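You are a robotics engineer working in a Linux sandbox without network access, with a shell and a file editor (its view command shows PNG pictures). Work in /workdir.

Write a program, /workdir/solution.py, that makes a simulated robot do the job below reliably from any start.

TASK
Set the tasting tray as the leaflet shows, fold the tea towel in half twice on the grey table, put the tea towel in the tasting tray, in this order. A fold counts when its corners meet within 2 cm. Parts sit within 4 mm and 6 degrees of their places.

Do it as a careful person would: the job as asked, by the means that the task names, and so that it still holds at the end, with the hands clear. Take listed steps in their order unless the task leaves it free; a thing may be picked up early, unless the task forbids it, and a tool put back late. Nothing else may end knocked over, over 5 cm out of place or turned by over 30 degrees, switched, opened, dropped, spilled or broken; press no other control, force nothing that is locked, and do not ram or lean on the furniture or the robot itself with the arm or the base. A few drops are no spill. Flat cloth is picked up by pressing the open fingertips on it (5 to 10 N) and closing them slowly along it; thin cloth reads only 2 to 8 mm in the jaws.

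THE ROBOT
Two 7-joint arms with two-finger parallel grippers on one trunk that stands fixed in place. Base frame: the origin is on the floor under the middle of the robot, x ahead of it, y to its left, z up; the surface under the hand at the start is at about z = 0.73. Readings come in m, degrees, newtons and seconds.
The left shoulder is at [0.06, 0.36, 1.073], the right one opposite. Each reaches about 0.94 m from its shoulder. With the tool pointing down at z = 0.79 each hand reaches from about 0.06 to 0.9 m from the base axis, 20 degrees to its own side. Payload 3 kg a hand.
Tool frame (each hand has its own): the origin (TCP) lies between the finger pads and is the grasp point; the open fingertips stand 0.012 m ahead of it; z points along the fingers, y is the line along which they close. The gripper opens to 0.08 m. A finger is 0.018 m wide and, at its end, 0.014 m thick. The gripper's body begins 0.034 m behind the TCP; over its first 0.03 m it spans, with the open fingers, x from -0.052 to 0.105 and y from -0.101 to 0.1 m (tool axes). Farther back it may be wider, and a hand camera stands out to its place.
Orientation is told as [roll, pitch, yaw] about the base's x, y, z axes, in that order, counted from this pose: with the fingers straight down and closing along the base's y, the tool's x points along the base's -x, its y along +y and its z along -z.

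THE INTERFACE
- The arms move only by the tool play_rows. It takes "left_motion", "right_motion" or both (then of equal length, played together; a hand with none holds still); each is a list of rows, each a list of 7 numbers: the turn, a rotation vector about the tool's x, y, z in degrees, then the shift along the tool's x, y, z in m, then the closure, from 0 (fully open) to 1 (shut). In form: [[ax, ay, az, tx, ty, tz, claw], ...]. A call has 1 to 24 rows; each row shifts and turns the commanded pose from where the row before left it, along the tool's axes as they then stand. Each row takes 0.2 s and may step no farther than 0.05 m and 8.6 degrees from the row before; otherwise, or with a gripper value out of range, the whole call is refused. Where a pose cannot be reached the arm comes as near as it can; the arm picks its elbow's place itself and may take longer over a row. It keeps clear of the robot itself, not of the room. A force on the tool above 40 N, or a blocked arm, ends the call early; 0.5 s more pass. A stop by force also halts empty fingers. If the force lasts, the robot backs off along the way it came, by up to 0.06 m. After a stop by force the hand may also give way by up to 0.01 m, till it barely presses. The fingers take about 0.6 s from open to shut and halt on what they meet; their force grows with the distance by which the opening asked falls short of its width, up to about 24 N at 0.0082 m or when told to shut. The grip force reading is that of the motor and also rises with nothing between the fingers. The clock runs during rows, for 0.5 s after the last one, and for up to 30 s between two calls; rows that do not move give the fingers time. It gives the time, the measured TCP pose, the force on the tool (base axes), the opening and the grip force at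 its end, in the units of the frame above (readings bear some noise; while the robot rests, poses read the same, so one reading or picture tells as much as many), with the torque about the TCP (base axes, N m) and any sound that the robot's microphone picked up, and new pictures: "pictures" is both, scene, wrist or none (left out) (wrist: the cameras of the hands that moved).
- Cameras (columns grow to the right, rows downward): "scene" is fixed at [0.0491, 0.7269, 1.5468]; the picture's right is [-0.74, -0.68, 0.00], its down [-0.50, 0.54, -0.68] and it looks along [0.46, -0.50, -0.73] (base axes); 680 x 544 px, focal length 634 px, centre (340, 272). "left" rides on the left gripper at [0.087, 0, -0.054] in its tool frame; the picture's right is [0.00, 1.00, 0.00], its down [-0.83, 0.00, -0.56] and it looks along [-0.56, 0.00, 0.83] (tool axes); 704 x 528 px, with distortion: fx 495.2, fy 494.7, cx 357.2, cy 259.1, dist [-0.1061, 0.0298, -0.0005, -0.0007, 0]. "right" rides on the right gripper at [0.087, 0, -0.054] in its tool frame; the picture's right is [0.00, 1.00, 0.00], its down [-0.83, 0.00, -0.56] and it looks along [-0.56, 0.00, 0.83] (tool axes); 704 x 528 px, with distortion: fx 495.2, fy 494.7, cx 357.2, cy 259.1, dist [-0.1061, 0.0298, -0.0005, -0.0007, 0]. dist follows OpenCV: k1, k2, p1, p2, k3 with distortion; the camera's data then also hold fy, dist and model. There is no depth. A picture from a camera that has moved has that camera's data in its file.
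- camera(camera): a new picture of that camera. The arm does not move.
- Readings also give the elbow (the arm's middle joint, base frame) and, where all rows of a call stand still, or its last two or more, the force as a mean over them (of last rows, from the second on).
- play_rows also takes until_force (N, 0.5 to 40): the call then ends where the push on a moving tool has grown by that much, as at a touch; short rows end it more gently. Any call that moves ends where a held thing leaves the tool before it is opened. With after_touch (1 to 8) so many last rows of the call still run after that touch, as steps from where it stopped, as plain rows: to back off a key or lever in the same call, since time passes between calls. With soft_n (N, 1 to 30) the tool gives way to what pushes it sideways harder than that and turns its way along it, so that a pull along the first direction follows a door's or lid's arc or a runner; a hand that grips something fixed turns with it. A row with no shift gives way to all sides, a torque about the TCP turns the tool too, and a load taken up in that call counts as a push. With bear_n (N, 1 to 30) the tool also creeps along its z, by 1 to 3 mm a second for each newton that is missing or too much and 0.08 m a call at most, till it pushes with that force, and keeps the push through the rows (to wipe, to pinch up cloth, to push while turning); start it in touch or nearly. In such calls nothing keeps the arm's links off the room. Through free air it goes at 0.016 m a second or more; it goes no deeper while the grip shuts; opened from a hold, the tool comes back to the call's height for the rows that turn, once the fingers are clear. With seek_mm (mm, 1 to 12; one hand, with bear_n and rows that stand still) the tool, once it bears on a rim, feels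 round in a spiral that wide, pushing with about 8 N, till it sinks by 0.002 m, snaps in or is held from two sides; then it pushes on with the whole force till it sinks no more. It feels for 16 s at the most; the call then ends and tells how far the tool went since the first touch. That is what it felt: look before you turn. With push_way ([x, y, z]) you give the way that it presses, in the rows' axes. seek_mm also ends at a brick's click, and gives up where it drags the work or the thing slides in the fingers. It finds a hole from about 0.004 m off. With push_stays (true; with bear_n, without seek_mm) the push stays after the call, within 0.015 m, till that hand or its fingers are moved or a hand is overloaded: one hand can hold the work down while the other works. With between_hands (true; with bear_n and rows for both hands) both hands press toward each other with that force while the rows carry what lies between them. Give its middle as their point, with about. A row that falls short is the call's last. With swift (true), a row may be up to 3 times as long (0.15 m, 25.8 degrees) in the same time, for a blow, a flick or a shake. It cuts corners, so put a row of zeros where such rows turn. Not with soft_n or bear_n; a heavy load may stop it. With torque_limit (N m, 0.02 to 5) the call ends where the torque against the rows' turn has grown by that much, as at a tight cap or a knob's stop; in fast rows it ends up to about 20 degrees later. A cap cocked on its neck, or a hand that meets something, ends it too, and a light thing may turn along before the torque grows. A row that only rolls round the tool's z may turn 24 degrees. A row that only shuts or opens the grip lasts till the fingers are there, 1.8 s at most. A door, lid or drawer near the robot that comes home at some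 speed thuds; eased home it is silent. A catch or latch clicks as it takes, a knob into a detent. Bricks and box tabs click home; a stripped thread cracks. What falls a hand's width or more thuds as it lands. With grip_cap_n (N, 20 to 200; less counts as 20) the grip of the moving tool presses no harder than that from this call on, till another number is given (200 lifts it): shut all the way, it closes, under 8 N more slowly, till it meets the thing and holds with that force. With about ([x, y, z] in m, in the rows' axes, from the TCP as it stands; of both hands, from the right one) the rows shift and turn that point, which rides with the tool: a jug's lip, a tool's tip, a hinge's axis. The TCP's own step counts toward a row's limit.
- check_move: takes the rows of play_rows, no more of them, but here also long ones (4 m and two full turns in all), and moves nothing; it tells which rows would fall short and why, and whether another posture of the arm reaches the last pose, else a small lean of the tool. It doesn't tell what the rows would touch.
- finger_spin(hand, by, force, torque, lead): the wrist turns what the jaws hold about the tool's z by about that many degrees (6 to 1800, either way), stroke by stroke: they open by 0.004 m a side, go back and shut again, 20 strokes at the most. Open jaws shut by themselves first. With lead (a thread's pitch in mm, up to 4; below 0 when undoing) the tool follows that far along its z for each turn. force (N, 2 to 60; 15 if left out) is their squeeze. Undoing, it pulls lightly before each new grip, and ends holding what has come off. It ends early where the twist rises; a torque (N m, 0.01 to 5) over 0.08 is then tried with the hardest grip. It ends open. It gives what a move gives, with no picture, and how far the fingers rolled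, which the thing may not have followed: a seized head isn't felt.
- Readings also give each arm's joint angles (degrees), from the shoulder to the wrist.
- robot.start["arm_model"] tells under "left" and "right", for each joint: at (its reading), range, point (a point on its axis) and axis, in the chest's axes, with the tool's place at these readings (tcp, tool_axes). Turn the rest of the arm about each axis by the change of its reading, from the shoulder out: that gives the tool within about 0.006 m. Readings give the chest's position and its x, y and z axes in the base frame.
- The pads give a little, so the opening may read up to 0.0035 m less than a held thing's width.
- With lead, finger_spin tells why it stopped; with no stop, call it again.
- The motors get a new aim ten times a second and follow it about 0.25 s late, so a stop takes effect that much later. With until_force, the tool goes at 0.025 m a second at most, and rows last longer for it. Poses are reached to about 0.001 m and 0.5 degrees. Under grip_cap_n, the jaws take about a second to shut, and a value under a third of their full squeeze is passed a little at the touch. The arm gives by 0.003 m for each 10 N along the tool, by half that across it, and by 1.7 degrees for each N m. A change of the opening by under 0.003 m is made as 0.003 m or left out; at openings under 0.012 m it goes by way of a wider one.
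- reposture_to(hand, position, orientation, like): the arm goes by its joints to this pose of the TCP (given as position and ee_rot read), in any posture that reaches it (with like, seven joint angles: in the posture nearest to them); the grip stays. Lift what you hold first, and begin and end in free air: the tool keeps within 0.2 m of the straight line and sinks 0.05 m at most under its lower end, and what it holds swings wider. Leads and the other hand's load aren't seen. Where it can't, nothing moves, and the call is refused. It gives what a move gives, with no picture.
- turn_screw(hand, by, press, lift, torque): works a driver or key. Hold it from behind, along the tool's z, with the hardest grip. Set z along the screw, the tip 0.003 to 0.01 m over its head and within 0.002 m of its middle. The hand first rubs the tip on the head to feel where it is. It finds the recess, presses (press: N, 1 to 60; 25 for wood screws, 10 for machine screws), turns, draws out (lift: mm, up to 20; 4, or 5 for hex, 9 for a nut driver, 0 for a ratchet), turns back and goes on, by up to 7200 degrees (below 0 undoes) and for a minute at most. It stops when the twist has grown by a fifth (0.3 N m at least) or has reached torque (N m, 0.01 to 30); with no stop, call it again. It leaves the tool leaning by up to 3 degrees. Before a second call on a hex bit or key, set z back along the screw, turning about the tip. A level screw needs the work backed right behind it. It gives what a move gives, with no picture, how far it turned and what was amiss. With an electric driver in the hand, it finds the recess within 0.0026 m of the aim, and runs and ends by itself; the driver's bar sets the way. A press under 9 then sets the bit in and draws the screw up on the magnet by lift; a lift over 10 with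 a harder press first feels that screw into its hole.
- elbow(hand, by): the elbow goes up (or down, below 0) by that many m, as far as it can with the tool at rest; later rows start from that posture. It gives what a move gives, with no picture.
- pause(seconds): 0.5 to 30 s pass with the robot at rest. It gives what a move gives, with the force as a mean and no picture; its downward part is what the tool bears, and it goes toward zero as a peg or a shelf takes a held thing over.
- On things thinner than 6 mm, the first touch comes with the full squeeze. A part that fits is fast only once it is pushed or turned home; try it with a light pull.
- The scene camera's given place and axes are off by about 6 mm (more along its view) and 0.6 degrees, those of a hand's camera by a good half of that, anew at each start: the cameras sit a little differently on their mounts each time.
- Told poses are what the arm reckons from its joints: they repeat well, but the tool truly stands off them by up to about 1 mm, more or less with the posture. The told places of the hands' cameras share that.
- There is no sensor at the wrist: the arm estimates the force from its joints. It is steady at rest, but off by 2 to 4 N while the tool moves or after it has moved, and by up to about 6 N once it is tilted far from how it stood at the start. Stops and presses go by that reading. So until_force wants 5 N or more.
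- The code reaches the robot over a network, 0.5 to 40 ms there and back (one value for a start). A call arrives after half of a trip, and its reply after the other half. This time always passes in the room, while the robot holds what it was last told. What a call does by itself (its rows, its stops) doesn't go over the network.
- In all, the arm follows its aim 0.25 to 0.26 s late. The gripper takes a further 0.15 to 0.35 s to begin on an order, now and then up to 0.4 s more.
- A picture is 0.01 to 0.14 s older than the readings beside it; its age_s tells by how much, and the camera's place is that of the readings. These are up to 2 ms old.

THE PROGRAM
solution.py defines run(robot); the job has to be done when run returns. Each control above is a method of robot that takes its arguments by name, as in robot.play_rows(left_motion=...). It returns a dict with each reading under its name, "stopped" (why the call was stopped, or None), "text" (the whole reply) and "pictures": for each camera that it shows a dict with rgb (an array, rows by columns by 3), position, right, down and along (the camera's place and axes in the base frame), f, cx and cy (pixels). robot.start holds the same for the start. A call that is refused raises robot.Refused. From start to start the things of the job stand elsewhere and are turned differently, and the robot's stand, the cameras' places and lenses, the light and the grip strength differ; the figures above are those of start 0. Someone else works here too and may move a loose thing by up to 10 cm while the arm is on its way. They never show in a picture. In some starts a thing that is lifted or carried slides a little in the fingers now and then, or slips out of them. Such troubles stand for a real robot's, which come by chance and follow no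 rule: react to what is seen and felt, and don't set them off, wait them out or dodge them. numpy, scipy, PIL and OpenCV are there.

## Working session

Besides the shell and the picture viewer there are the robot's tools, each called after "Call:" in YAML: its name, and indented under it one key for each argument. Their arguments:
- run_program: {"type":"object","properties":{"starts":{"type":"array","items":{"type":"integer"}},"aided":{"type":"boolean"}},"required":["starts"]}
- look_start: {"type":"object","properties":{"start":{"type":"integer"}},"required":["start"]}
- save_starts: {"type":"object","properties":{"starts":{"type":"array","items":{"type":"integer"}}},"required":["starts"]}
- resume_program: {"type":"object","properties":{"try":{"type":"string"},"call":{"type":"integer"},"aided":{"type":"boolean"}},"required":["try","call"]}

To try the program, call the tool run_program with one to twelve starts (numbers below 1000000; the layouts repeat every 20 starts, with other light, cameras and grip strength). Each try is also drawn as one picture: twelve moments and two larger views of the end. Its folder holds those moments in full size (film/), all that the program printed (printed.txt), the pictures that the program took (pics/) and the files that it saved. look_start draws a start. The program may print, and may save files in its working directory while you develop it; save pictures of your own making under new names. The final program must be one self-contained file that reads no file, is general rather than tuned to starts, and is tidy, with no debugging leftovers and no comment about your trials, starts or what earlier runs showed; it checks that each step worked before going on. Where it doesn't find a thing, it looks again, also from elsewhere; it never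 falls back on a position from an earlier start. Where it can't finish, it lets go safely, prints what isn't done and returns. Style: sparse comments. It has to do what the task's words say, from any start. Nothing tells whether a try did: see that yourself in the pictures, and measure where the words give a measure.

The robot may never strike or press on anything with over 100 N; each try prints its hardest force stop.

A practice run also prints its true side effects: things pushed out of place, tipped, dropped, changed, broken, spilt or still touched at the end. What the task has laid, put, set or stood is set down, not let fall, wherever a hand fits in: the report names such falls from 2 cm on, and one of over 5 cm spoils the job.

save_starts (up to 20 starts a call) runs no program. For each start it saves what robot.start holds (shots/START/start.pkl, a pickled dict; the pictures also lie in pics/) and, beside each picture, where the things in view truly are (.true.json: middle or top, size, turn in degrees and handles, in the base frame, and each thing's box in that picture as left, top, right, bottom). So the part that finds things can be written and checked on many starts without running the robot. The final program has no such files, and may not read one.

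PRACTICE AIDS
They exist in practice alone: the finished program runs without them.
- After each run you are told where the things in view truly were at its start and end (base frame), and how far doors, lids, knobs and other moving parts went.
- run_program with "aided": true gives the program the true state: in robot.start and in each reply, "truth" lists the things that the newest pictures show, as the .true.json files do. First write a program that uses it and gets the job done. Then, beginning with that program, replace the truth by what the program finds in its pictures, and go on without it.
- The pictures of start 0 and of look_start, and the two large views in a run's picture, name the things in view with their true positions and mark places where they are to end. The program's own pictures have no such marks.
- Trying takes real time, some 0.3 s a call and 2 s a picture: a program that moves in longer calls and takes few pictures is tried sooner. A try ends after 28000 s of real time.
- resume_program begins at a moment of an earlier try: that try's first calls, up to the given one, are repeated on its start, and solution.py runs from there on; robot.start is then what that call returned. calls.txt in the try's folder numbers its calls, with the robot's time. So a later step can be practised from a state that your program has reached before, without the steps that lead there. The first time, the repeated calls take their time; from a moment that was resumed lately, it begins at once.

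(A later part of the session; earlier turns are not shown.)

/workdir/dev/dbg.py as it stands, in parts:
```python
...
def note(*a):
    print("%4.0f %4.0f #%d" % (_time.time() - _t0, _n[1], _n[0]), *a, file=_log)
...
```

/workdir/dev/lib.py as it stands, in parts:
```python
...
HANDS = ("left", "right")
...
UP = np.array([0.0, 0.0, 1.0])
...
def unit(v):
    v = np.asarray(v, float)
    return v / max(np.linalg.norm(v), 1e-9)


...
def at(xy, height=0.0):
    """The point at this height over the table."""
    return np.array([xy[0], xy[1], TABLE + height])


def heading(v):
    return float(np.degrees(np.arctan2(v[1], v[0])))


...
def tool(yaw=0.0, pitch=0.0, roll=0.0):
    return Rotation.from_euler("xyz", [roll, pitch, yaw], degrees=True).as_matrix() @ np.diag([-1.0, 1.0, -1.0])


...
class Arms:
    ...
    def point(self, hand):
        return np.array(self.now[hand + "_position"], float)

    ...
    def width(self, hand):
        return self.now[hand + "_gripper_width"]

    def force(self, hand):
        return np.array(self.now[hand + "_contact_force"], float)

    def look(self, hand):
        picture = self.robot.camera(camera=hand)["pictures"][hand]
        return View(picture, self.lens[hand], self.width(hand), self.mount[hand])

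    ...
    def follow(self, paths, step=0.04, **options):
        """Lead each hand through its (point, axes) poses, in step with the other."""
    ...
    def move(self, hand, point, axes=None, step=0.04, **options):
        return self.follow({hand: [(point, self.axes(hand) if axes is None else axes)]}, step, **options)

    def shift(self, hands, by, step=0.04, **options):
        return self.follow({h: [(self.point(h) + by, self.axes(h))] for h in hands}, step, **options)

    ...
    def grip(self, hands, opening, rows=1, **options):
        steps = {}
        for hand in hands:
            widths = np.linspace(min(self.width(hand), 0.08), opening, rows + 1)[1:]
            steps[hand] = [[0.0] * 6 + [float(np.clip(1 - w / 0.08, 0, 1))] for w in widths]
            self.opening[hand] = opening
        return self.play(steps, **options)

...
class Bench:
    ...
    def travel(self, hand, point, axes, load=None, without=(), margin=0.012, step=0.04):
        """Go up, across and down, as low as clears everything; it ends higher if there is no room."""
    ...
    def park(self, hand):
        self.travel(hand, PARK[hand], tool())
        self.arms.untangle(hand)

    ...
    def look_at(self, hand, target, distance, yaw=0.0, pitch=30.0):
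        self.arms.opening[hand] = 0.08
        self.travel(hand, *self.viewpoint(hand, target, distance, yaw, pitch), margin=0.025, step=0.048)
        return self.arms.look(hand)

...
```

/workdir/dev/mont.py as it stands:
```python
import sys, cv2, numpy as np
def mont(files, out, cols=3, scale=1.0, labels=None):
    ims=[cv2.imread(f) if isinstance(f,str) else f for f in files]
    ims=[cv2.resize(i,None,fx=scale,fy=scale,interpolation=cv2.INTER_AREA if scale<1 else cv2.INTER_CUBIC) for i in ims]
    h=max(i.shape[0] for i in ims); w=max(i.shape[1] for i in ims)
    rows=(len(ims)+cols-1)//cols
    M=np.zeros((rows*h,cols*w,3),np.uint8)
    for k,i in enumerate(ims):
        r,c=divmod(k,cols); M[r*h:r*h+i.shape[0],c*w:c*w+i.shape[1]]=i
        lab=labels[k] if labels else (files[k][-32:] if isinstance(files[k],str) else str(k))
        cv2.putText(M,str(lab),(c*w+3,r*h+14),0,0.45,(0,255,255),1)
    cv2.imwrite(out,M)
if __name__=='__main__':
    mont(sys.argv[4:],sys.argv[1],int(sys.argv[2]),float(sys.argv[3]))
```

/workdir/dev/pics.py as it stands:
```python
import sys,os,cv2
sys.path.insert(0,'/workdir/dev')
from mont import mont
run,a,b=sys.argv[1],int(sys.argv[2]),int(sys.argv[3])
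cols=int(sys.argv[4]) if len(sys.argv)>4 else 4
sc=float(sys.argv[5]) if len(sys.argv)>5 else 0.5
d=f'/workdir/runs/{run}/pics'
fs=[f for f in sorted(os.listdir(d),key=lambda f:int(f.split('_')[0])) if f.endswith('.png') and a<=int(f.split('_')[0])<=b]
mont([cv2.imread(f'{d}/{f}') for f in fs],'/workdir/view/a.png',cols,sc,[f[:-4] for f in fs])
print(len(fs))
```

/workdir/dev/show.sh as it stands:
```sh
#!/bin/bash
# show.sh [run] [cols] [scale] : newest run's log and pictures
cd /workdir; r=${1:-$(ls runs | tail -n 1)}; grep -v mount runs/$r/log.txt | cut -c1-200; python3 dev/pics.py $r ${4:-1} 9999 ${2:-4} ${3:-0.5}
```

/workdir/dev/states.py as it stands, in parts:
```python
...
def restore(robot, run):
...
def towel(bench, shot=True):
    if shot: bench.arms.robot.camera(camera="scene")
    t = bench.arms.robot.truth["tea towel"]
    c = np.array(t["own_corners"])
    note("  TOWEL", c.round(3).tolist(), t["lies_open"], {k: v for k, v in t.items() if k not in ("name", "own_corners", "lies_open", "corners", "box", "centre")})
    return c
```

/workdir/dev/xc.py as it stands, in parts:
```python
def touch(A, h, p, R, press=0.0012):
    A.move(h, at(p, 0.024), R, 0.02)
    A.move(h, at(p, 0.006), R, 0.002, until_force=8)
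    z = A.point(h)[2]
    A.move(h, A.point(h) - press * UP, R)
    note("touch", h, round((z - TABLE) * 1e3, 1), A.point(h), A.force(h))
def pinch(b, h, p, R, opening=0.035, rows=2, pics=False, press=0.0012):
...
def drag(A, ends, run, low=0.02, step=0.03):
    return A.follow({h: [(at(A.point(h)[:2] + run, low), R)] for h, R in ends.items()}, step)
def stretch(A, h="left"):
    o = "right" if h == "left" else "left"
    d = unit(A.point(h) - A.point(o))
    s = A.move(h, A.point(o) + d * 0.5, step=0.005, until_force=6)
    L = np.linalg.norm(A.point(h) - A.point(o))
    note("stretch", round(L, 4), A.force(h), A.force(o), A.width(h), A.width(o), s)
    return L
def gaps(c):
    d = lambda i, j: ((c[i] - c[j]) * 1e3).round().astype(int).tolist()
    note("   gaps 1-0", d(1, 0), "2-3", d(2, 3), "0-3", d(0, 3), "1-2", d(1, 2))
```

```bash
cd /workdir; dev/show.sh "" 4 0.5 352; tail -n 1 runs/$(ls runs | tail -n 1)/calls.txt
```

```text
  46    0 #3   TOWEL [[0.63, 0.303, 0.736], [0.633, 0.283, 0.749], [0.617, -0.151, 0.742], [0.607, -0.138, 0.731]] 0.48 {'top_z': 0.759}
  51  387 #7 touch left 14.4 [0.5686 0.0749 0.7441] [1.2 0.3 4.2]
  67  395 #11 pinch left 0.0073 0.0032
  71  397 #13   TOWEL [[0.633, 0.235, 0.736], [0.635, 0.215, 0.75], [0.644, -0.06, 0.735], [0.621, -0.056, 0.731]] 0.33 {'top_z': 0.858}
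  76  399 #15   TOWEL [[0.624, 0.029, 0.764], [0.643, 0.028, 0.795], [0.64, -0.025, 0.806], [0.619, 0.021, 0.791]] 0.06 {'top_z': 1.006}
  76  399 #15    gaps 1-0 [19, -1, 31] 2-3 [21, -46, 15] 0-3 [5, 8, -27] 1-2 [3, 53, -11]
  87  404 #19   TOWEL [[0.62, 0.038, 0.731], [0.639, 0.078, 0.731], [0.645, 0.061, 0.743], [0.623, 0.06, 0.731]] 0.25 {'top_z': 0.772}
  87  404 #19    gaps 1-0 [19, 40, 0] 2-3 [22, 1, 12] 0-3 [-3, -22, 0] 1-2 [-6, 17, -12]
  95  409 #24   TOWEL [[0.62, 0.038, 0.731], [0.639, 0.078, 0.731], [0.646, 0.065, 0.74], [0.623, 0.06, 0.731]] 0.26 {'top_z': 0.764}
  97  410 #27   TOWEL [[0.62, 0.038, 0.731], [0.639, 0.078, 0.731], [0.646, 0.065, 0.74], [0.623, 0.06, 0.731]] 0.26 {'top_z': 0.764}
  97  410 #27    gaps 1-0 [19, 40, 0] 2-3 [23, 5, 9] 0-3 [-3, -22, 0] 1-2 [-7, 13, -9]
11
331 410.6 s camera
```

View /workdir/view/a.png

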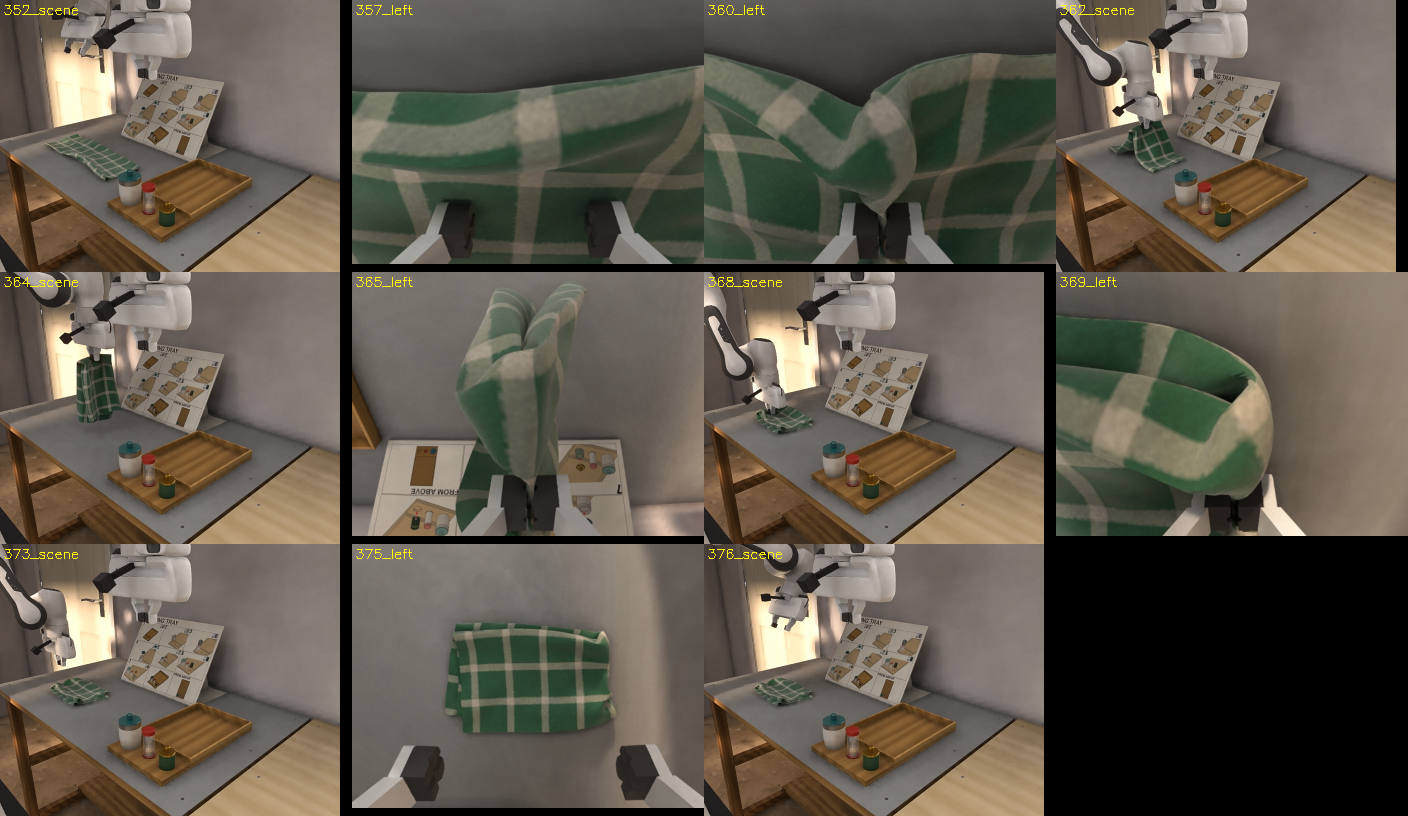

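```bash
cd /workdir
cat > dev/x1.py <<'E'
def run(robot):
    b = restore(robot, "012_start10"); A = b.arms
    c = towel(b); near = b.near_edge[0]; yc = b.tray.row[1] + 0.33; gaps(c)
    A.opening["left"] = 0.0
    p = c[1][:2] + [-0.015, -0.02]
    b.travel("left", at(p, 0.06), tool(0))
    touch(A, "left", p, tool(0), 0.001); gaps(towel(b))
    A.shift(["left"], np.array([0, 0.014, 0]), 0.003); note(A.force("left")); gaps(towel(b))
    A.shift(["left"], 0.04 * UP, 0.02); c = towel(b); gaps(c)
    p = np.array([0.578, c[:, 1].mean()])
    pinch(b, "left", p, tool(0), 0.08, rows=6, pics=True, press=0.003)
    if A.width("left") < 0.001: return
    A.move("left", at(p - [0, 0.06], 0.27), step=0.02); gaps(towel(b))
    A.look("left")
    A.shift(["left"], -0.04 * UP, 0.02)
    drag(A, {"left": tool(0)}, [0, 0.24], 0.02, 0.02); gaps(towel(b)); A.look("left")
    A.grip(["left"], 0.02)
    A.shift(["left"], np.array([0, 0.04, 0.02]), 0.01); A.shift(["left"], 0.06 * UP, 0.02)
    b.look_at("left", at(towel(b).mean(0) + [-0.07, 0.1, 0]), 0.35); gaps(towel(b))
E
./mk dev/dbg.py dev/states.py dev/xc.py dev/x1.py
```

```text
(no output)
```

Call:
resume_program:
  try: "025_start10"
  call: 304
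  aided: true

```text
start 10: the program ran to its end; ended at 421 s after 34 calls; force stops 0; side effects: none; picture: runs/027_start10/film.png
truly, at the start (base frame, m): tasting cup middle [0.517, -0.201, 0.763], turned 97.0 degrees; infuser basket middle [0.658, -0.103, 0.757], turned 104.0 degrees; cup lid middle [0.678, -0.198, 0.743], turned -150.0 degrees; sand timer middle [0.733, -0.061, 0.772], turned 48.0 degrees; leaf caddy middle [0.437, 0.041, 0.753], turned 37.0 degrees; caddy lid middle [0.521, -0.041, 0.742], turned -85.0 degrees; tea towel middle [0.586, 0.219, 0.749], its own corners [[0.465, 0.155, 0.731], [0.557, 0.153, 0.731], [0.699, 0.324, 0.731], [0.644, 0.186, 0.731]], 20% lying open; grey table top [0.68, -0.035, 0.73], turned -90.0 degrees; tasting tray top [0.643, -0.365, 0.736], turned -90.0 degrees; tasting tray middle [0.595, -0.365, 0.744], turned -90.0 degrees; tasting tray leaflet middle [0.874, -0.035, 0.863], turned -90.0 degrees
truly, at the end (base frame, m): tasting cup middle [0.458, -0.3, 0.769], turned 136.0 degrees; infuser basket middle [0.459, -0.299, 0.787], turned 114.0 degrees; cup lid middle [0.46, -0.299, 0.821], turned -150.0 degrees; sand timer middle [0.459, -0.373, 0.778], turned -32.0 degrees; leaf caddy middle [0.459, -0.437, 0.759], turned -14.0 degrees; caddy lid middle [0.458, -0.437, 0.787], turned -15.0 degrees; tea towel middle [0.572, 0.188, 0.736], its own corners [[0.631, 0.07, 0.732], [0.642, 0.089, 0.731], [0.638, 0.084, 0.745], [0.612, 0.088, 0.74]], 25% lying open; grey table top [0.68, -0.035, 0.73], turned -90.0 degrees; tasting tray top [0.643, -0.365, 0.736], turned -90.0 degrees; tasting tray leaflet middle [0.874, -0.035, 0.863], turned -90.0 degrees; tasting tray middle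 [0.595, -0.365, 0.744], turned -90.0 degrees
```

```bash
cd /workdir; dev/show.sh "" 4 0.5 366 | grep -v TOWEL; grep TOWEL runs/$(ls runs | tail -n 1)/log.txt | head -4 | cut -c1-140; tail -n 1 runs/$(ls runs | tail -n 1)/calls.txt
```

```text
   2    0 #3    gaps 1-0 [3, -20, 13] 2-3 [10, -13, 11] 0-3 [23, 441, 5] 1-2 [16, 434, 7]
   9  387 #7 touch left 15.3 [0.6184 0.2638 0.745 ] [-0.8  1.3  3.6]
   9  387 #8    gaps 1-0 [6, -18, 8] 2-3 [10, -13, 11] 0-3 [21, 441, 4] 1-2 [17, 436, 1]
  12  388 #9 [-1.6 -2.1  3.7]
  13  388 #10    gaps 1-0 [6, -19, 8] 2-3 [10, -13, 11] 0-3 [14, 443, 4] 1-2 [10, 437, 1]
  15  390 #12    gaps 1-0 [5, -19, 11] 2-3 [10, -13, 11] 0-3 [14, 442, 4] 1-2 [9, 436, 4]
  22  395 #16 touch left 14.8 [0.5781 0.0851 0.7443] [-2.6  0.5  7.1]
  42  406 #20 pinch left 0.0042 0.0042
  49  409 #22    gaps 1-0 [10, 9, 27] 2-3 [12, -23, -1] 0-3 [12, 12, -28] 1-2 [10, 44, 0]
  60  414 #26    gaps 1-0 [11, 19, -1] 2-3 [26, -3, 5] 0-3 [19, -18, -8] 1-2 [4, 4, -14]
  69  421 #34    gaps 1-0 [11, 19, -1] 2-3 [26, -4, 5] 0-3 [19, -18, -8] 1-2 [4, 5, -14]
9
   2    0 #3   TOWEL [[0.63, 0.303, 0.736], [0.633, 0.283, 0.749], [0.617, -0.151, 0.742], [0.607, -0.138, 0.731]] 0.48 {'top_z': 0.759}
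   9  387 #8   TOWEL [[0.628, 0.303, 0.735], [0.634, 0.285, 0.743], [0.617, -0.151, 0.742], [0.607, -0.138, 0.731]] 0.48 {'top_z': 0.759}
  13  388 #10   TOWEL [[0.628, 0.316, 0.735], [0.634, 0.297, 0.743], [0.624, -0.14, 0.742], [0.614, -0.127, 0.731]] 0.48 {'top_z': 0.758}
  15  390 #12   TOWEL [[0.628, 0.315, 0.735], [0.633, 0.296, 0.746], [0.624, -0.14, 0.742], [0.614, -0.127, 0.731]] 0.47 {'top_z': 0.758}
338 420.8 s camera
```

View /workdir/view/a.png

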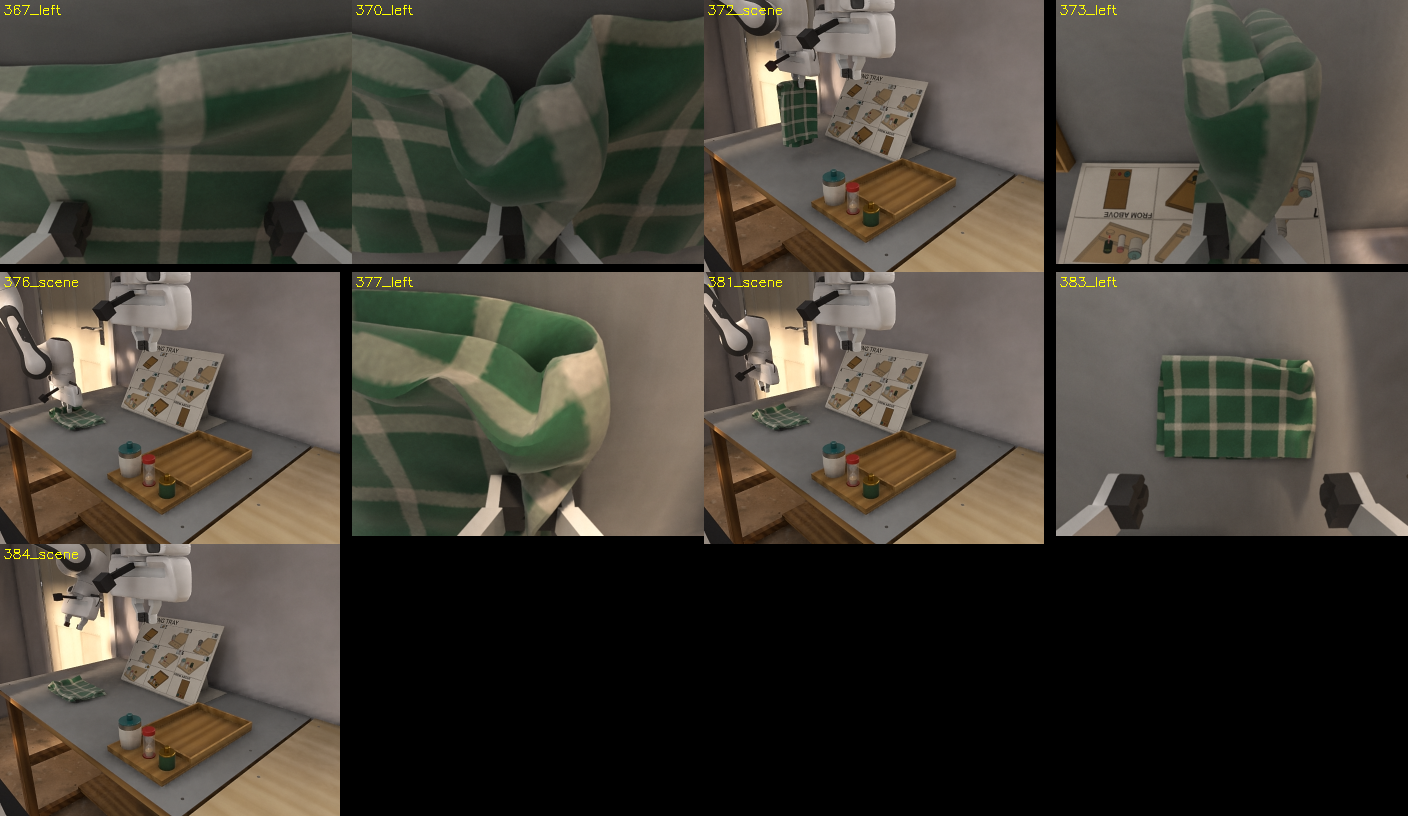

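```bash
cd /workdir
cat >> dev/xc.py <<'E'
X, Y = np.array([1., 0, 0]), np.array([0, 1., 0])
def pinch2(b, ps, Rs, opening, rows=2, press=0.0022, pics=False):
    A = b.arms
    for h in ps:
        A.opening[h] = opening
        b.travel(h, at(ps[h], 0.05), Rs[h])
    for h in ps: touch(A, h, ps[h], Rs[h], press)
    A.grip(list(ps), 0.0, rows)
    w = [A.width(h) for h in ps]
    A.shift(list(ps), 0.02 * UP, 0.005)
    if pics: [A.look(h) for h in ps]
    note("pinch2", w, [A.width(h) for h in ps])
    return min(A.width(h) for h in ps) > 0.001
E
cat > dev/x1.py <<'E'
def run(robot):
    b = restore(robot, "012_start10"); A = b.arms
    c = towel(b); near = b.near_edge[0]; yc = b.tray.row[1] + 0.33
    ends = {"left": tool(-90), "right": tool(90)}
    pl, pr = (c[0] + c[1]) / 2 - 0.016 * Y, (c[2] + c[3]) / 2 + 0.016 * Y - 0.002 * X
    if not pinch2(b, {"left": pl, "right": pr}, ends, 0.06, 3, pics=True): return
    A.follow({h: [(at((near + 0.31, A.point(h)[1] + 0.02), 0.19), ends[h])] for h in HANDS}, 0.02); gaps(towel(b))
    stretch(A); gaps(towel(b))
    A.shift(["left"], -0.003 * Y)
    A.shift(HANDS, -0.03 * UP, 0.02)
    drag(A, ends, [-0.17, 0], 0.018, 0.02); gaps(towel(b))
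    A.grip(HANDS, 0.014)
    A.shift(HANDS, np.array([-0.03, 0, 0.02]), 0.01); A.shift(HANDS, 0.06 * UP, 0.02); b.park("right")
    b.look_at("left", at(c.mean(0)), 0.47); gaps(towel(b))
E
./mk dev/dbg.py dev/states.py dev/xc.py dev/x1.py
```

```text
(no output)
```

Call:
resume_program:
  try: "023_start10"
  call: 268
  aided: true

```text
start 10: the program ran to its end; ended at 382 s after 30 calls; force stops 0; side effects: none; picture: runs/028_start10/film.png
truly, at the start (base frame, m): tasting cup middle [0.517, -0.201, 0.763], turned 97.0 degrees; infuser basket middle [0.658, -0.103, 0.757], turned 104.0 degrees; cup lid middle [0.678, -0.198, 0.743], turned -150.0 degrees; sand timer middle [0.733, -0.061, 0.772], turned 48.0 degrees; leaf caddy middle [0.437, 0.041, 0.753], turned 37.0 degrees; caddy lid middle [0.521, -0.041, 0.742], turned -85.0 degrees; tea towel middle [0.586, 0.219, 0.749], its own corners [[0.465, 0.155, 0.731], [0.557, 0.153, 0.731], [0.699, 0.324, 0.731], [0.644, 0.186, 0.731]], 20% lying open; grey table top [0.68, -0.035, 0.73], turned -90.0 degrees; tasting tray top [0.643, -0.365, 0.736], turned -90.0 degrees; tasting tray middle [0.595, -0.365, 0.744], turned -90.0 degrees; tasting tray leaflet middle [0.874, -0.035, 0.863], turned -90.0 degrees
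truly, at the end (base frame, m): tasting cup middle [0.458, -0.3, 0.769], turned 136.0 degrees; infuser basket middle [0.459, -0.299, 0.787], turned 114.0 degrees; cup lid middle [0.46, -0.299, 0.821], turned -150.0 degrees; sand timer middle [0.459, -0.373, 0.778], turned -32.0 degrees; leaf caddy middle [0.459, -0.437, 0.759], turned -14.0 degrees; caddy lid middle [0.458, -0.437, 0.787], turned -15.0 degrees; tea towel middle [0.492, 0.107, 0.736], its own corners [[0.551, 0.324, 0.736], [0.538, 0.314, 0.748], [0.53, -0.119, 0.738], [0.543, -0.115, 0.732]], 35% lying open; grey table top [0.68, -0.035, 0.73], turned -90.0 degrees; tasting tray top [0.643, -0.365, 0.736], turned -90.0 degrees; tasting tray middle [0.595, -0.365, 0.744], turned -90.0 degrees
```

```bash
cd /workdir; r=$(ls runs | tail -n 1); grep -v "mount\|TOWEL" runs/$r/log.txt | cut -c1-110; tail -n 1 runs/$r/calls.txt
cat > dev/x1.py <<'E'
def run(robot):
    b = restore(robot, "012_start10"); A = b.arms
    c = towel(b); near = b.near_edge[0]; yc = b.tray.row[1] + 0.33
    ends = {"left": tool(-90), "right": tool(90)}
    if not pinch2(b, {"left": c[1] - 0.014 * X - 0.013 * Y, "right": c[2] - 0.016 * X + 0.013 * Y}, ends, 0.05, 3, pics=True): return
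    c = towel(b); note("in hand", ((c[1] - A.point("left")) * 1e3).round(), ((c[2] - A.point("right")) * 1e3).round())
    goal = {"left": c[0] + 0.022 * X - 0.013 * Y, "right": c[3] + 0.022 * X + 0.013 * Y}
    mid = {h: at((goal[h] + A.point(h)) / 2, 0.135) for h in HANDS}
    A.follow({h: [(mid[h], ends[h]), (at(goal[h], 0.024), ends[h])] for h in HANDS}, 0.02); gaps(towel(b)); A.look("left"); A.look("right")
    A.grip(HANDS, 0.014); gaps(towel(b))
    A.shift(HANDS, np.array([-0.04, 0, 0.006]), 0.01); A.look("left"); A.look("right"); A.shift(HANDS, 0.08 * UP, 0.02); b.park("right")
    b.look_at("left", at(c.mean(0)), 0.47); gaps(towel(b))
E
./mk dev/dbg.py dev/states.py dev/xc.py dev/x1.py
```

```text
  10  344 #8 touch left 14.2 [0.5101 0.2598 0.744 ] [-1.4  0.5  5.3]
  15  348 #11 touch right 14.1 [ 0.5289 -0.1422  0.7437] [-0.7  0.2  5.6]
  37  362 #15 pinch2 [0.0109, 0.0109] [0.0109, 0.0109]
  42  365 #17    gaps 1-0 [20, -10, 12] 2-3 [36, -7, 6] 0-3 [4, 438, -6] 1-2 [-12, 435, 0]
  44  367 #18 stretch 0.4247 [-1.2 -4.7 -1.6] [-2.2  3.8  0.4] 0.0109 0.0109 stopped in row 8 (left hand): the
  45  367 #19    gaps 1-0 [17, -14, 13] 2-3 [21, -5, 4] 0-3 [9, 439, -7] 1-2 [5, 430, 2]
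  52  372 #23    gaps 1-0 [-11, -11, 12] 2-3 [18, -6, 5] 0-3 [23, 438, 5] 1-2 [-6, 433, 12]
  66  382 #30    gaps 1-0 [-13, -10, 12] 2-3 [-13, -4, 6] 0-3 [8, 439, 4] 1-2 [8, 433, 10]
298 381.7 s camera
```

Call:
resume_program:
  try: "023_start10"
  call: 268
  aided: true

```text
start 10: the program ran to its end; ended at 375 s after 31 calls; force stops 0; side effects: none; picture: runs/029_start10/film.png
truly, at the start (base frame, m): tasting cup middle [0.517, -0.201, 0.763], turned 97.0 degrees; infuser basket middle [0.658, -0.103, 0.757], turned 104.0 degrees; cup lid middle [0.678, -0.198, 0.743], turned -150.0 degrees; sand timer middle [0.733, -0.061, 0.772], turned 48.0 degrees; leaf caddy middle [0.437, 0.041, 0.753], turned 37.0 degrees; caddy lid middle [0.521, -0.041, 0.742], turned -85.0 degrees; tea towel middle [0.586, 0.219, 0.749], its own corners [[0.465, 0.155, 0.731], [0.557, 0.153, 0.731], [0.699, 0.324, 0.731], [0.644, 0.186, 0.731]], 20% lying open; grey table top [0.68, -0.035, 0.73], turned -90.0 degrees; tasting tray top [0.643, -0.365, 0.736], turned -90.0 degrees; tasting tray middle [0.595, -0.365, 0.744], turned -90.0 degrees; tasting tray leaflet middle [0.874, -0.035, 0.863], turned -90.0 degrees
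truly, at the end (base frame, m): tasting cup middle [0.458, -0.3, 0.769], turned 136.0 degrees; infuser basket middle [0.459, -0.299, 0.787], turned 114.0 degrees; cup lid middle [0.46, -0.299, 0.821], turned -150.0 degrees; sand timer middle [0.459, -0.373, 0.778], turned -32.0 degrees; leaf caddy middle [0.459, -0.437, 0.759], turned -14.0 degrees; caddy lid middle [0.458, -0.437, 0.787], turned -15.0 degrees; tea towel middle [0.427, 0.076, 0.732], its own corners [[0.345, 0.27, 0.687], [0.338, 0.276, 0.699], [0.386, -0.149, 0.74], [0.403, -0.153, 0.739]], 49% lying open; grey table top [0.68, -0.035, 0.73], turned -90.0 degrees; tasting tray top [0.643, -0.365, 0.736], turned -90.0 degrees; tasting tray middle [0.595, -0.365, 0.744], turned -90.0 degrees
```

```bash
cd /workdir; r=$(ls runs | tail -n 1); grep -v "mount\|TOWEL" runs/$r/log.txt | cut -c1-110; tail -n 1 runs/$r/calls.txt; python3 dev/mont.py view/a.png 4 0.5 $(ls runs/028*/pics/*t.png | tail -n 3) $(ls runs/029*/pics/*t.png | tail -n 7)
```

```text
   9  345 #8 touch left 14.1 [0.6319 0.2607 0.7438] [-2.8  2.   3.8]
  15  350 #11 touch right 13.9 [ 0.655  -0.1475  0.7434] [-3.2 -1.9  5.2]
  23  354 #15 pinch2 [0.0024, 0.0021] [0.0024, 0.0021]
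  24  354 #16 in hand [1. 7. 0.] [ 0. -7. 10.]
  32  358 #18    gaps 1-0 [31, -1, 22] 2-3 [24, 4, 17] 0-3 [-48, 432, -14] 1-2 [-41, 427, -9]
  36  359 #22    gaps 1-0 [35, -4, 22] 2-3 [15, 9, 25] 0-3 [-46, 432, -14] 1-2 [-26, 419, -17]
  58  374 #31    gaps 1-0 [-7, 6, 12] 2-3 [-17, 4, 1] 0-3 [-58, 423, -52] 1-2 [-48, 425, -41]
299 374.5 s camera
```

View /workdir/view/a.png

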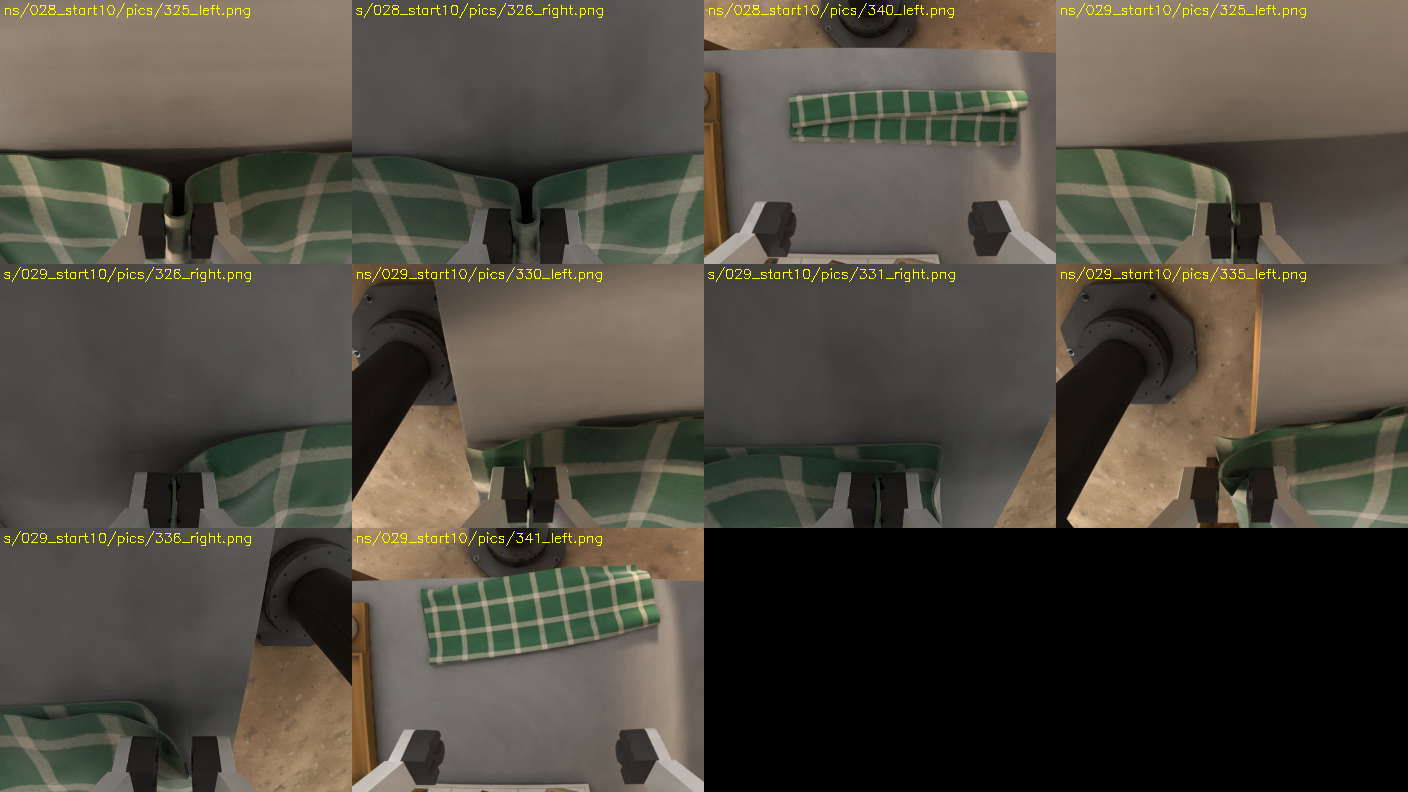

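```bash
cd /workdir
cat >> dev/xc.py <<'E'
def flip(A, goal, ends, top, low=0.022):
    A.follow({h: [(at((goal[h] + A.point(h)) / 2, top), ends[h]), (at(goal[h], low), ends[h])] for h in goal}, 0.02)
def let_go(A, hands, fwd, opening=0.02, run=0.04):
    A.grip(hands, opening)
    A.shift(hands, fwd * run + 0.002 * UP, 0.01); A.shift(hands, 0.06 * UP, 0.02)
E
cat > dev/x1.py <<'E'
def run(robot):
    b = restore(robot, "012_start10"); A = b.arms
    c = towel(b); near = b.near_edge[0]; yc = b.tray.row[1] + 0.33
    ends = {"left": tool(-90), "right": tool(90)}
    if not pinch2(b, {"left": c[0] + 0.016 * X - 0.015 * Y, "right": c[3] + 0.015 * X + 0.015 * Y}, ends, 0.05, 3, pics=True): return
    c = towel(b); note("in hand", ((c[0] - A.point("left")) * 1e3).round(), ((c[3] - A.point("right")) * 1e3).round())
    goal = {"left": c[1] - 0.032 * X - 0.010 * Y, "right": c[2] - 0.034 * X + 0.010 * Y}
    flip(A, goal, ends, 0.13); gaps(towel(b)); A.look("left"); A.look("right")
    let_go(A, HANDS, X); b.park("right")
    b.look_at("left", at(c.mean(0) + 0.06 * X), 0.47); c = towel(b); gaps(c)
    p = (c[0] + c[1]) / 2 - 0.045 * X - 0.016 * Y
    if not pinch2(b, {"left": p}, {"left": tool(0)}, 0.05, 3, pics=True): return
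    c = towel(b); gaps(c); note("in hand", ((c[0] - A.point("left")) * 1e3).round(), ((c[1] - A.point("left")) * 1e3).round())
    goal = {"left": (c[2] + c[3]) / 2 - 0.045 * X + 0.034 * Y}
    A.move("left", at((goal["left"] + A.point("left")) / 2, 0.2), step=0.02); gaps(towel(b))
    A.move("left", at(goal["left"], 0.028), step=0.02); gaps(towel(b)); A.look("left")
    let_go(A, ["left"], -Y)
    b.look_at("left", at(towel(b).mean(0) + [-0.07, 0.1, 0]), 0.35); gaps(towel(b))
E
cat > dev/res.sh <<'E'
#!/bin/bash
# res.sh N [pattern]: log of newest run and its last N pictures
cd /workdir; r=$(ls runs | tail -n 1); grep -v "mount\|TOWEL\|touch" runs/$r/log.txt | cut -c1-120; tail -n 1 runs/$r/calls.txt
python3 dev/mont.py view/a.png 4 0.5 $(ls runs/$r/pics/*${2:-t}.png | sort -t/ -k4 -n | tail -n $1)
E
chmod +x dev/res.sh; ./mk dev/dbg.py dev/states.py dev/xc.py dev/x1.py
```

```text
(no output)
```

Call:
resume_program:
  try: "023_start10"
  call: 268
  aided: true

```text
start 10: the program ran to its end; ended at 393 s after 47 calls; force stops 0; side effects: none; picture: runs/030_start10/film.png
truly, at the start (base frame, m): tasting cup middle [0.517, -0.201, 0.763], turned 97.0 degrees; infuser basket middle [0.658, -0.103, 0.757], turned 104.0 degrees; cup lid middle [0.678, -0.198, 0.743], turned -150.0 degrees; sand timer middle [0.733, -0.061, 0.772], turned 48.0 degrees; leaf caddy middle [0.437, 0.041, 0.753], turned 37.0 degrees; caddy lid middle [0.521, -0.041, 0.742], turned -85.0 degrees; tea towel middle [0.586, 0.219, 0.749], its own corners [[0.465, 0.155, 0.731], [0.557, 0.153, 0.731], [0.699, 0.324, 0.731], [0.644, 0.186, 0.731]], 20% lying open; grey table top [0.68, -0.035, 0.73], turned -90.0 degrees; tasting tray top [0.643, -0.365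, 0.736], turned -90.0 degrees; tasting tray middle [0.595, -0.365, 0.744], turned -90.0 degrees; tasting tray leaflet middle [0.874, -0.035, 0.863], turned -90.0 degrees
truly, at the end (base frame, m): tasting cup middle [0.458, -0.3, 0.769], turned 136.0 degrees; infuser basket middle [0.459, -0.299, 0.787], turned 114.0 degrees; cup lid middle [0.46, -0.299, 0.821], turned -150.0 degrees; sand timer middle [0.459, -0.373, 0.778], turned -32.0 degrees; leaf caddy middle [0.459, -0.437, 0.759], turned -14.0 degrees; caddy lid middle [0.458, -0.437, 0.787], turned -15.0 degrees; tea towel middle [0.593, -0.053, 0.736], its own corners [[0.661, -0.158, 0.755], [0.66, -0.137, 0.748], [0.672, -0.162, 0.731], [0.661, -0.157, 0.735]], 26% lying open; grey table top [0.68, -0.035, 0.73], turned -90.0 degrees; tasting tray top [0.643, -0.365, 0.736], turned -90.0 degrees; tasting tray leaflet middle [0.874, -0.035, 0.863], turned -90.0 degrees; tasting tray middle [0.595, -0.365, 0.744], turned -90.0 degrees
```

```bash
cd /workdir; dev/res.sh 8
```

```text
  18  351 #15 pinch2 [0.0024, 0.0028] [0.0024, 0.0028]
  19  351 #16 in hand [ 0. 15.  3.] [ -0. -14.   1.]
  26  355 #18    gaps 1-0 [33, -11, -11] 2-3 [55, 1, -18] 0-3 [-7, 443, 0] 1-2 [-29, 431, 7]
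  36  365 #27    gaps 1-0 [-1, 3, 1] 2-3 [12, -6, -1] 0-3 [-16, 427, 4] 1-2 [-29, 436, 6]
  53  380 #34 pinch2 [0.0056] [0.0032]
  54  380 #35    gaps 1-0 [0, 25, -34] 2-3 [12, -6, -1] 0-3 [-34, 394, 48] 1-2 [-46, 425, 15]
  54  380 #35 in hand [26. -4. 21.] [ 26.  21. -13.]
  60  384 #37    gaps 1-0 [9, 17, -31] 2-3 [12, -6, -1] 0-3 [-23, 209, 216] 1-2 [-26, 232, 186]
  66  387 #39    gaps 1-0 [6, 15, -28] 2-3 [14, -5, -6] 0-3 [-9, 31, 39] 1-2 [-17, 51, 17]
  75  393 #47    gaps 1-0 [-1, 21, -7] 2-3 [11, -5, -4] 0-3 [0, -1, 20] 1-2 [-12, 25, 17]
315 392.9 s camera
```

View /workdir/view/a.png

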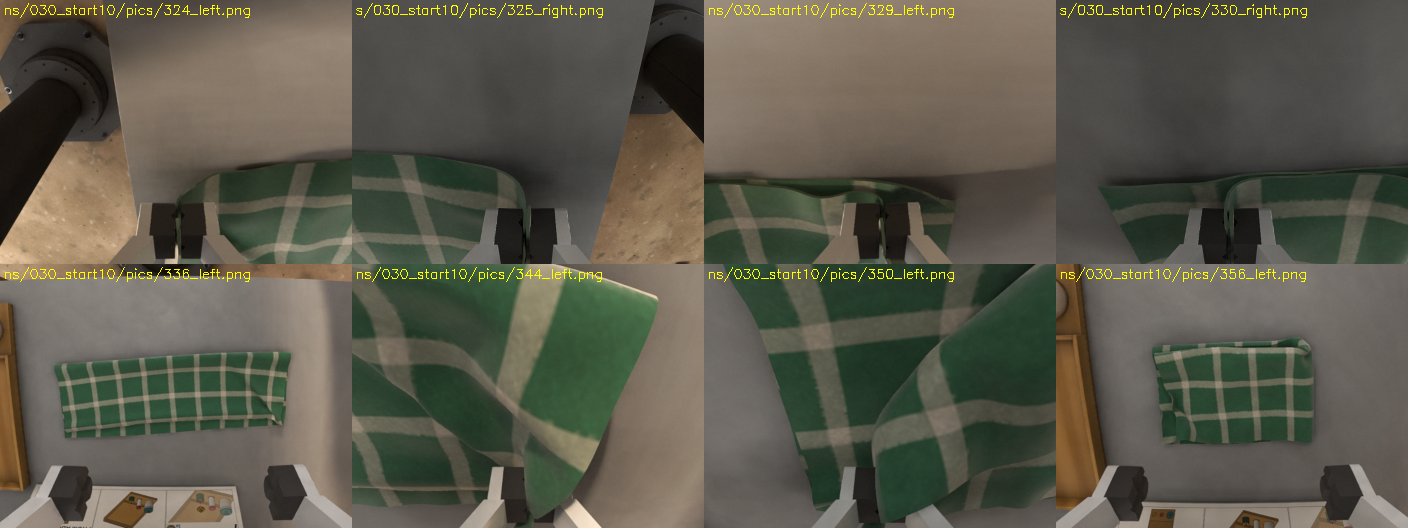

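```bash
cd /workdir
cat > dev/x1.py <<'E'
def run(robot):
    b = restore(robot, "012_start10"); A = b.arms
    c = towel(b); near = b.near_edge[0]; yc = b.tray.row[1] + 0.33
    p = (c[0] + c[1]) / 2 - 0.025 * X - 0.016 * Y
    R = tool(0, 0, -3.5)
    if not pinch2(b, {"left": p}, {"left": R}, 0.05, 3, pics=True): return
    c = towel(b); gaps(c); note("in hand", ((c[0] - A.point("left")) * 1e3).round(), ((c[1] - A.point("left")) * 1e3).round())
    goal = {"left": (c[2] + c[3]) / 2 - 0.025 * X + 0.034 * Y}
    A.move("left", at((goal["left"] + A.point("left")) / 2, 0.2), step=0.02); gaps(towel(b))
    A.move("left", at(goal["left"], 0.028), step=0.02); gaps(towel(b)); A.look("left")
    let_go(A, ["left"], -Y)
    b.look_at("left", at(towel(b).mean(0) + [-0.07, 0.1, 0]), 0.35); gaps(towel(b))
E
./mk dev/dbg.py dev/states.py dev/xc.py dev/x1.py
```

```text
(no output)
```

Call:
resume_program:
  try: "030_start10"
  call: 295
  aided: true

```text
start 10: the program ran to its end; ended at 390 s after 23 calls; force stops 0; side effects: none; picture: runs/031_start10/film.png
truly, at the start (base frame, m): tasting cup middle [0.517, -0.201, 0.763], turned 97.0 degrees; infuser basket middle [0.658, -0.103, 0.757], turned 104.0 degrees; cup lid middle [0.678, -0.198, 0.743], turned -150.0 degrees; sand timer middle [0.733, -0.061, 0.772], turned 48.0 degrees; leaf caddy middle [0.437, 0.041, 0.753], turned 37.0 degrees; caddy lid middle [0.521, -0.041, 0.742], turned -85.0 degrees; tea towel middle [0.586, 0.219, 0.749], its own corners [[0.465, 0.155, 0.731], [0.557, 0.153, 0.731], [0.699, 0.324, 0.731], [0.644, 0.186, 0.731]], 20% lying open; grey table top [0.68, -0.035, 0.73], turned -90.0 degrees; tasting tray top [0.643, -0.365, 0.736], turned -90.0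 degrees; tasting tray middle [0.595, -0.365, 0.744], turned -90.0 degrees; tasting tray leaflet middle [0.874, -0.035, 0.863], turned -90.0 degrees
truly, at the end (base frame, m): tasting cup middle [0.458, -0.3, 0.769], turned 136.0 degrees; infuser basket middle [0.459, -0.299, 0.787], turned 114.0 degrees; cup lid middle [0.46, -0.299, 0.821], turned -150.0 degrees; sand timer middle [0.459, -0.373, 0.778], turned -32.0 degrees; leaf caddy middle [0.459, -0.437, 0.759], turned -14.0 degrees; caddy lid middle [0.458, -0.437, 0.787], turned -15.0 degrees; tea towel middle [0.601, -0.05, 0.738], its own corners [[0.654, -0.172, 0.743], [0.659, -0.14, 0.746], [0.671, -0.168, 0.731], [0.661, -0.161, 0.735]], 27% lying open; grey table top [0.68, -0.035, 0.73], turned -90.0 degrees; tasting tray top [0.643, -0.365, 0.736], turned -90.0 degrees; tasting tray leaflet middle [0.874, -0.035, 0.863], turned -90.0 degrees; tasting tray middle [0.595, -0.365, 0.744], turned -90.0 degrees
```

```bash
cd /workdir; dev/res.sh 3; grep touch runs/031*/log.txt
cat > dev/x1.py <<'E'
def run(robot):
    b = restore(robot, "012_start10"); A = b.arms
    c = towel(b); near = b.near_edge[0]; yc = b.tray.row[1] + 0.33
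    e = unit((c[0] + c[1] - c[2] - c[3]) * [1, 1, 0]); f = np.cross(e, UP)
    p = c.mean(0) - 0.062 * f
    R = tool(heading(f))
    if not pinch2(b, {"left": p}, {"left": R}, 0.08, 6, 0.003, pics=True): return
    A.move("left", at(p, 0.26), step=0.02); gaps(towel(b))
    A.look("left")
    A.shift(["left"], -0.04 * UP, 0.02)
    drag(A, {"left": R}, 0.22 * e[:2], 0.022, 0.02); gaps(towel(b))
    let_go(A, ["left"], e, 0.03, 0.05)
    b.look_at("left", at(towel(b).mean(0) + [-0.07, 0.1, 0]), 0.35); gaps(towel(b))
E
./mk dev/dbg.py dev/states.py dev/xc.py dev/x1.py
```

```text
  45  377 #10 pinch2 [0.0032] [0.0032]
  45  377 #11    gaps 1-0 [4, 6, -16] 2-3 [11, -8, -1] 0-3 [-24, 403, 33] 1-2 [-31, 417, 18]
  45  377 #11 in hand [17.  0.  7.] [21.  6. -9.]
  51  380 #13    gaps 1-0 [4, 6, -15] 2-3 [12, -8, -1] 0-3 [-13, 217, 201] 1-2 [-21, 231, 187]
  58  384 #15    gaps 1-0 [4, 6, -15] 2-3 [12, -7, -6] 0-3 [-1, 35, 26] 1-2 [-9, 48, 17]
  68  390 #23    gaps 1-0 [5, 32, 3] 2-3 [10, -7, -4] 0-3 [-7, -11, 8] 1-2 [-12, 28, 15]
318 389.8 s camera
  36  372 #7 touch left 14.2 [0.6197 0.2469 0.7443] [-3.9 -0.2  6.9]
```

Call:
resume_program:
  try: "030_start10"
  call: 295
  aided: true

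```text
start 10: the program ran to its end; ended at 398 s after 23 calls; force stops 0; side effects: none; picture: runs/032_start10/film.png
truly, at the start (base frame, m): tasting cup middle [0.517, -0.201, 0.763], turned 97.0 degrees; infuser basket middle [0.658, -0.103, 0.757], turned 104.0 degrees; cup lid middle [0.678, -0.198, 0.743], turned -150.0 degrees; sand timer middle [0.733, -0.061, 0.772], turned 48.0 degrees; leaf caddy middle [0.437, 0.041, 0.753], turned 37.0 degrees; caddy lid middle [0.521, -0.041, 0.742], turned -85.0 degrees; tea towel middle [0.586, 0.219, 0.749], its own corners [[0.465, 0.155, 0.731], [0.557, 0.153, 0.731], [0.699, 0.324, 0.731], [0.644, 0.186, 0.731]], 20% lying open; grey table top [0.68, -0.035, 0.73], turned -90.0 degrees; tasting tray top [0.643, -0.365, 0.736], turned -90.0 degrees; tasting tray middle [0.595, -0.365, 0.744], turned -90.0 degrees; tasting tray leaflet middle [0.874, -0.035, 0.863], turned -90.0 degrees
truly, at the end (base frame, m): tasting cup middle [0.458, -0.3, 0.769], turned 136.0 degrees; infuser basket middle [0.459, -0.299, 0.787], turned 114.0 degrees; cup lid middle [0.46, -0.299, 0.821], turned -150.0 degrees; sand timer middle [0.459, -0.373, 0.778], turned -32.0 degrees; leaf caddy middle [0.459, -0.437, 0.759], turned -14.0 degrees; caddy lid middle [0.458, -0.437, 0.787], turned -15.0 degrees; tea towel middle [0.586, 0.199, 0.736], its own corners [[0.667, 0.106, 0.731], [0.655, 0.087, 0.731], [0.695, 0.12, 0.731], [0.667, 0.125, 0.742]], 29% lying open; grey table top [0.68, -0.035, 0.73], turned -90.0 degrees; tasting tray top [0.643, -0.365, 0.736], turned -90.0 degrees; tasting tray leaflet middle [0.874, -0.035, 0.863], turned -90.0 degrees; tasting tray middle [0.595, -0.365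, 0.744], turned -90.0 degrees
```

```bash
cd /workdir; dev/res.sh 3; python3 dev/mont.py view/a.png 3 0.6 $(ls runs/031*/pics/*t.png | tail -n 3) $(ls runs/032*/pics/*t.png | tail -n 3)
```

```text
  25  384 #10 pinch2 [0.0049] [0.0046]
  32  387 #12    gaps 1-0 [-8, -23, -4] 2-3 [20, -9, -1] 0-3 [14, 69, -7] 1-2 [-14, 55, -10]
  43  392 #16    gaps 1-0 [-12, -19, 0] 2-3 [32, 2, -12] 0-3 [5, 7, -12] 1-2 [-39, -14, 0]
  53  397 #23    gaps 1-0 [-12, -19, 0] 2-3 [28, -5, -11] 0-3 [0, -19, -11] 1-2 [-40, -33, 0]
318 397.5 s camera
```

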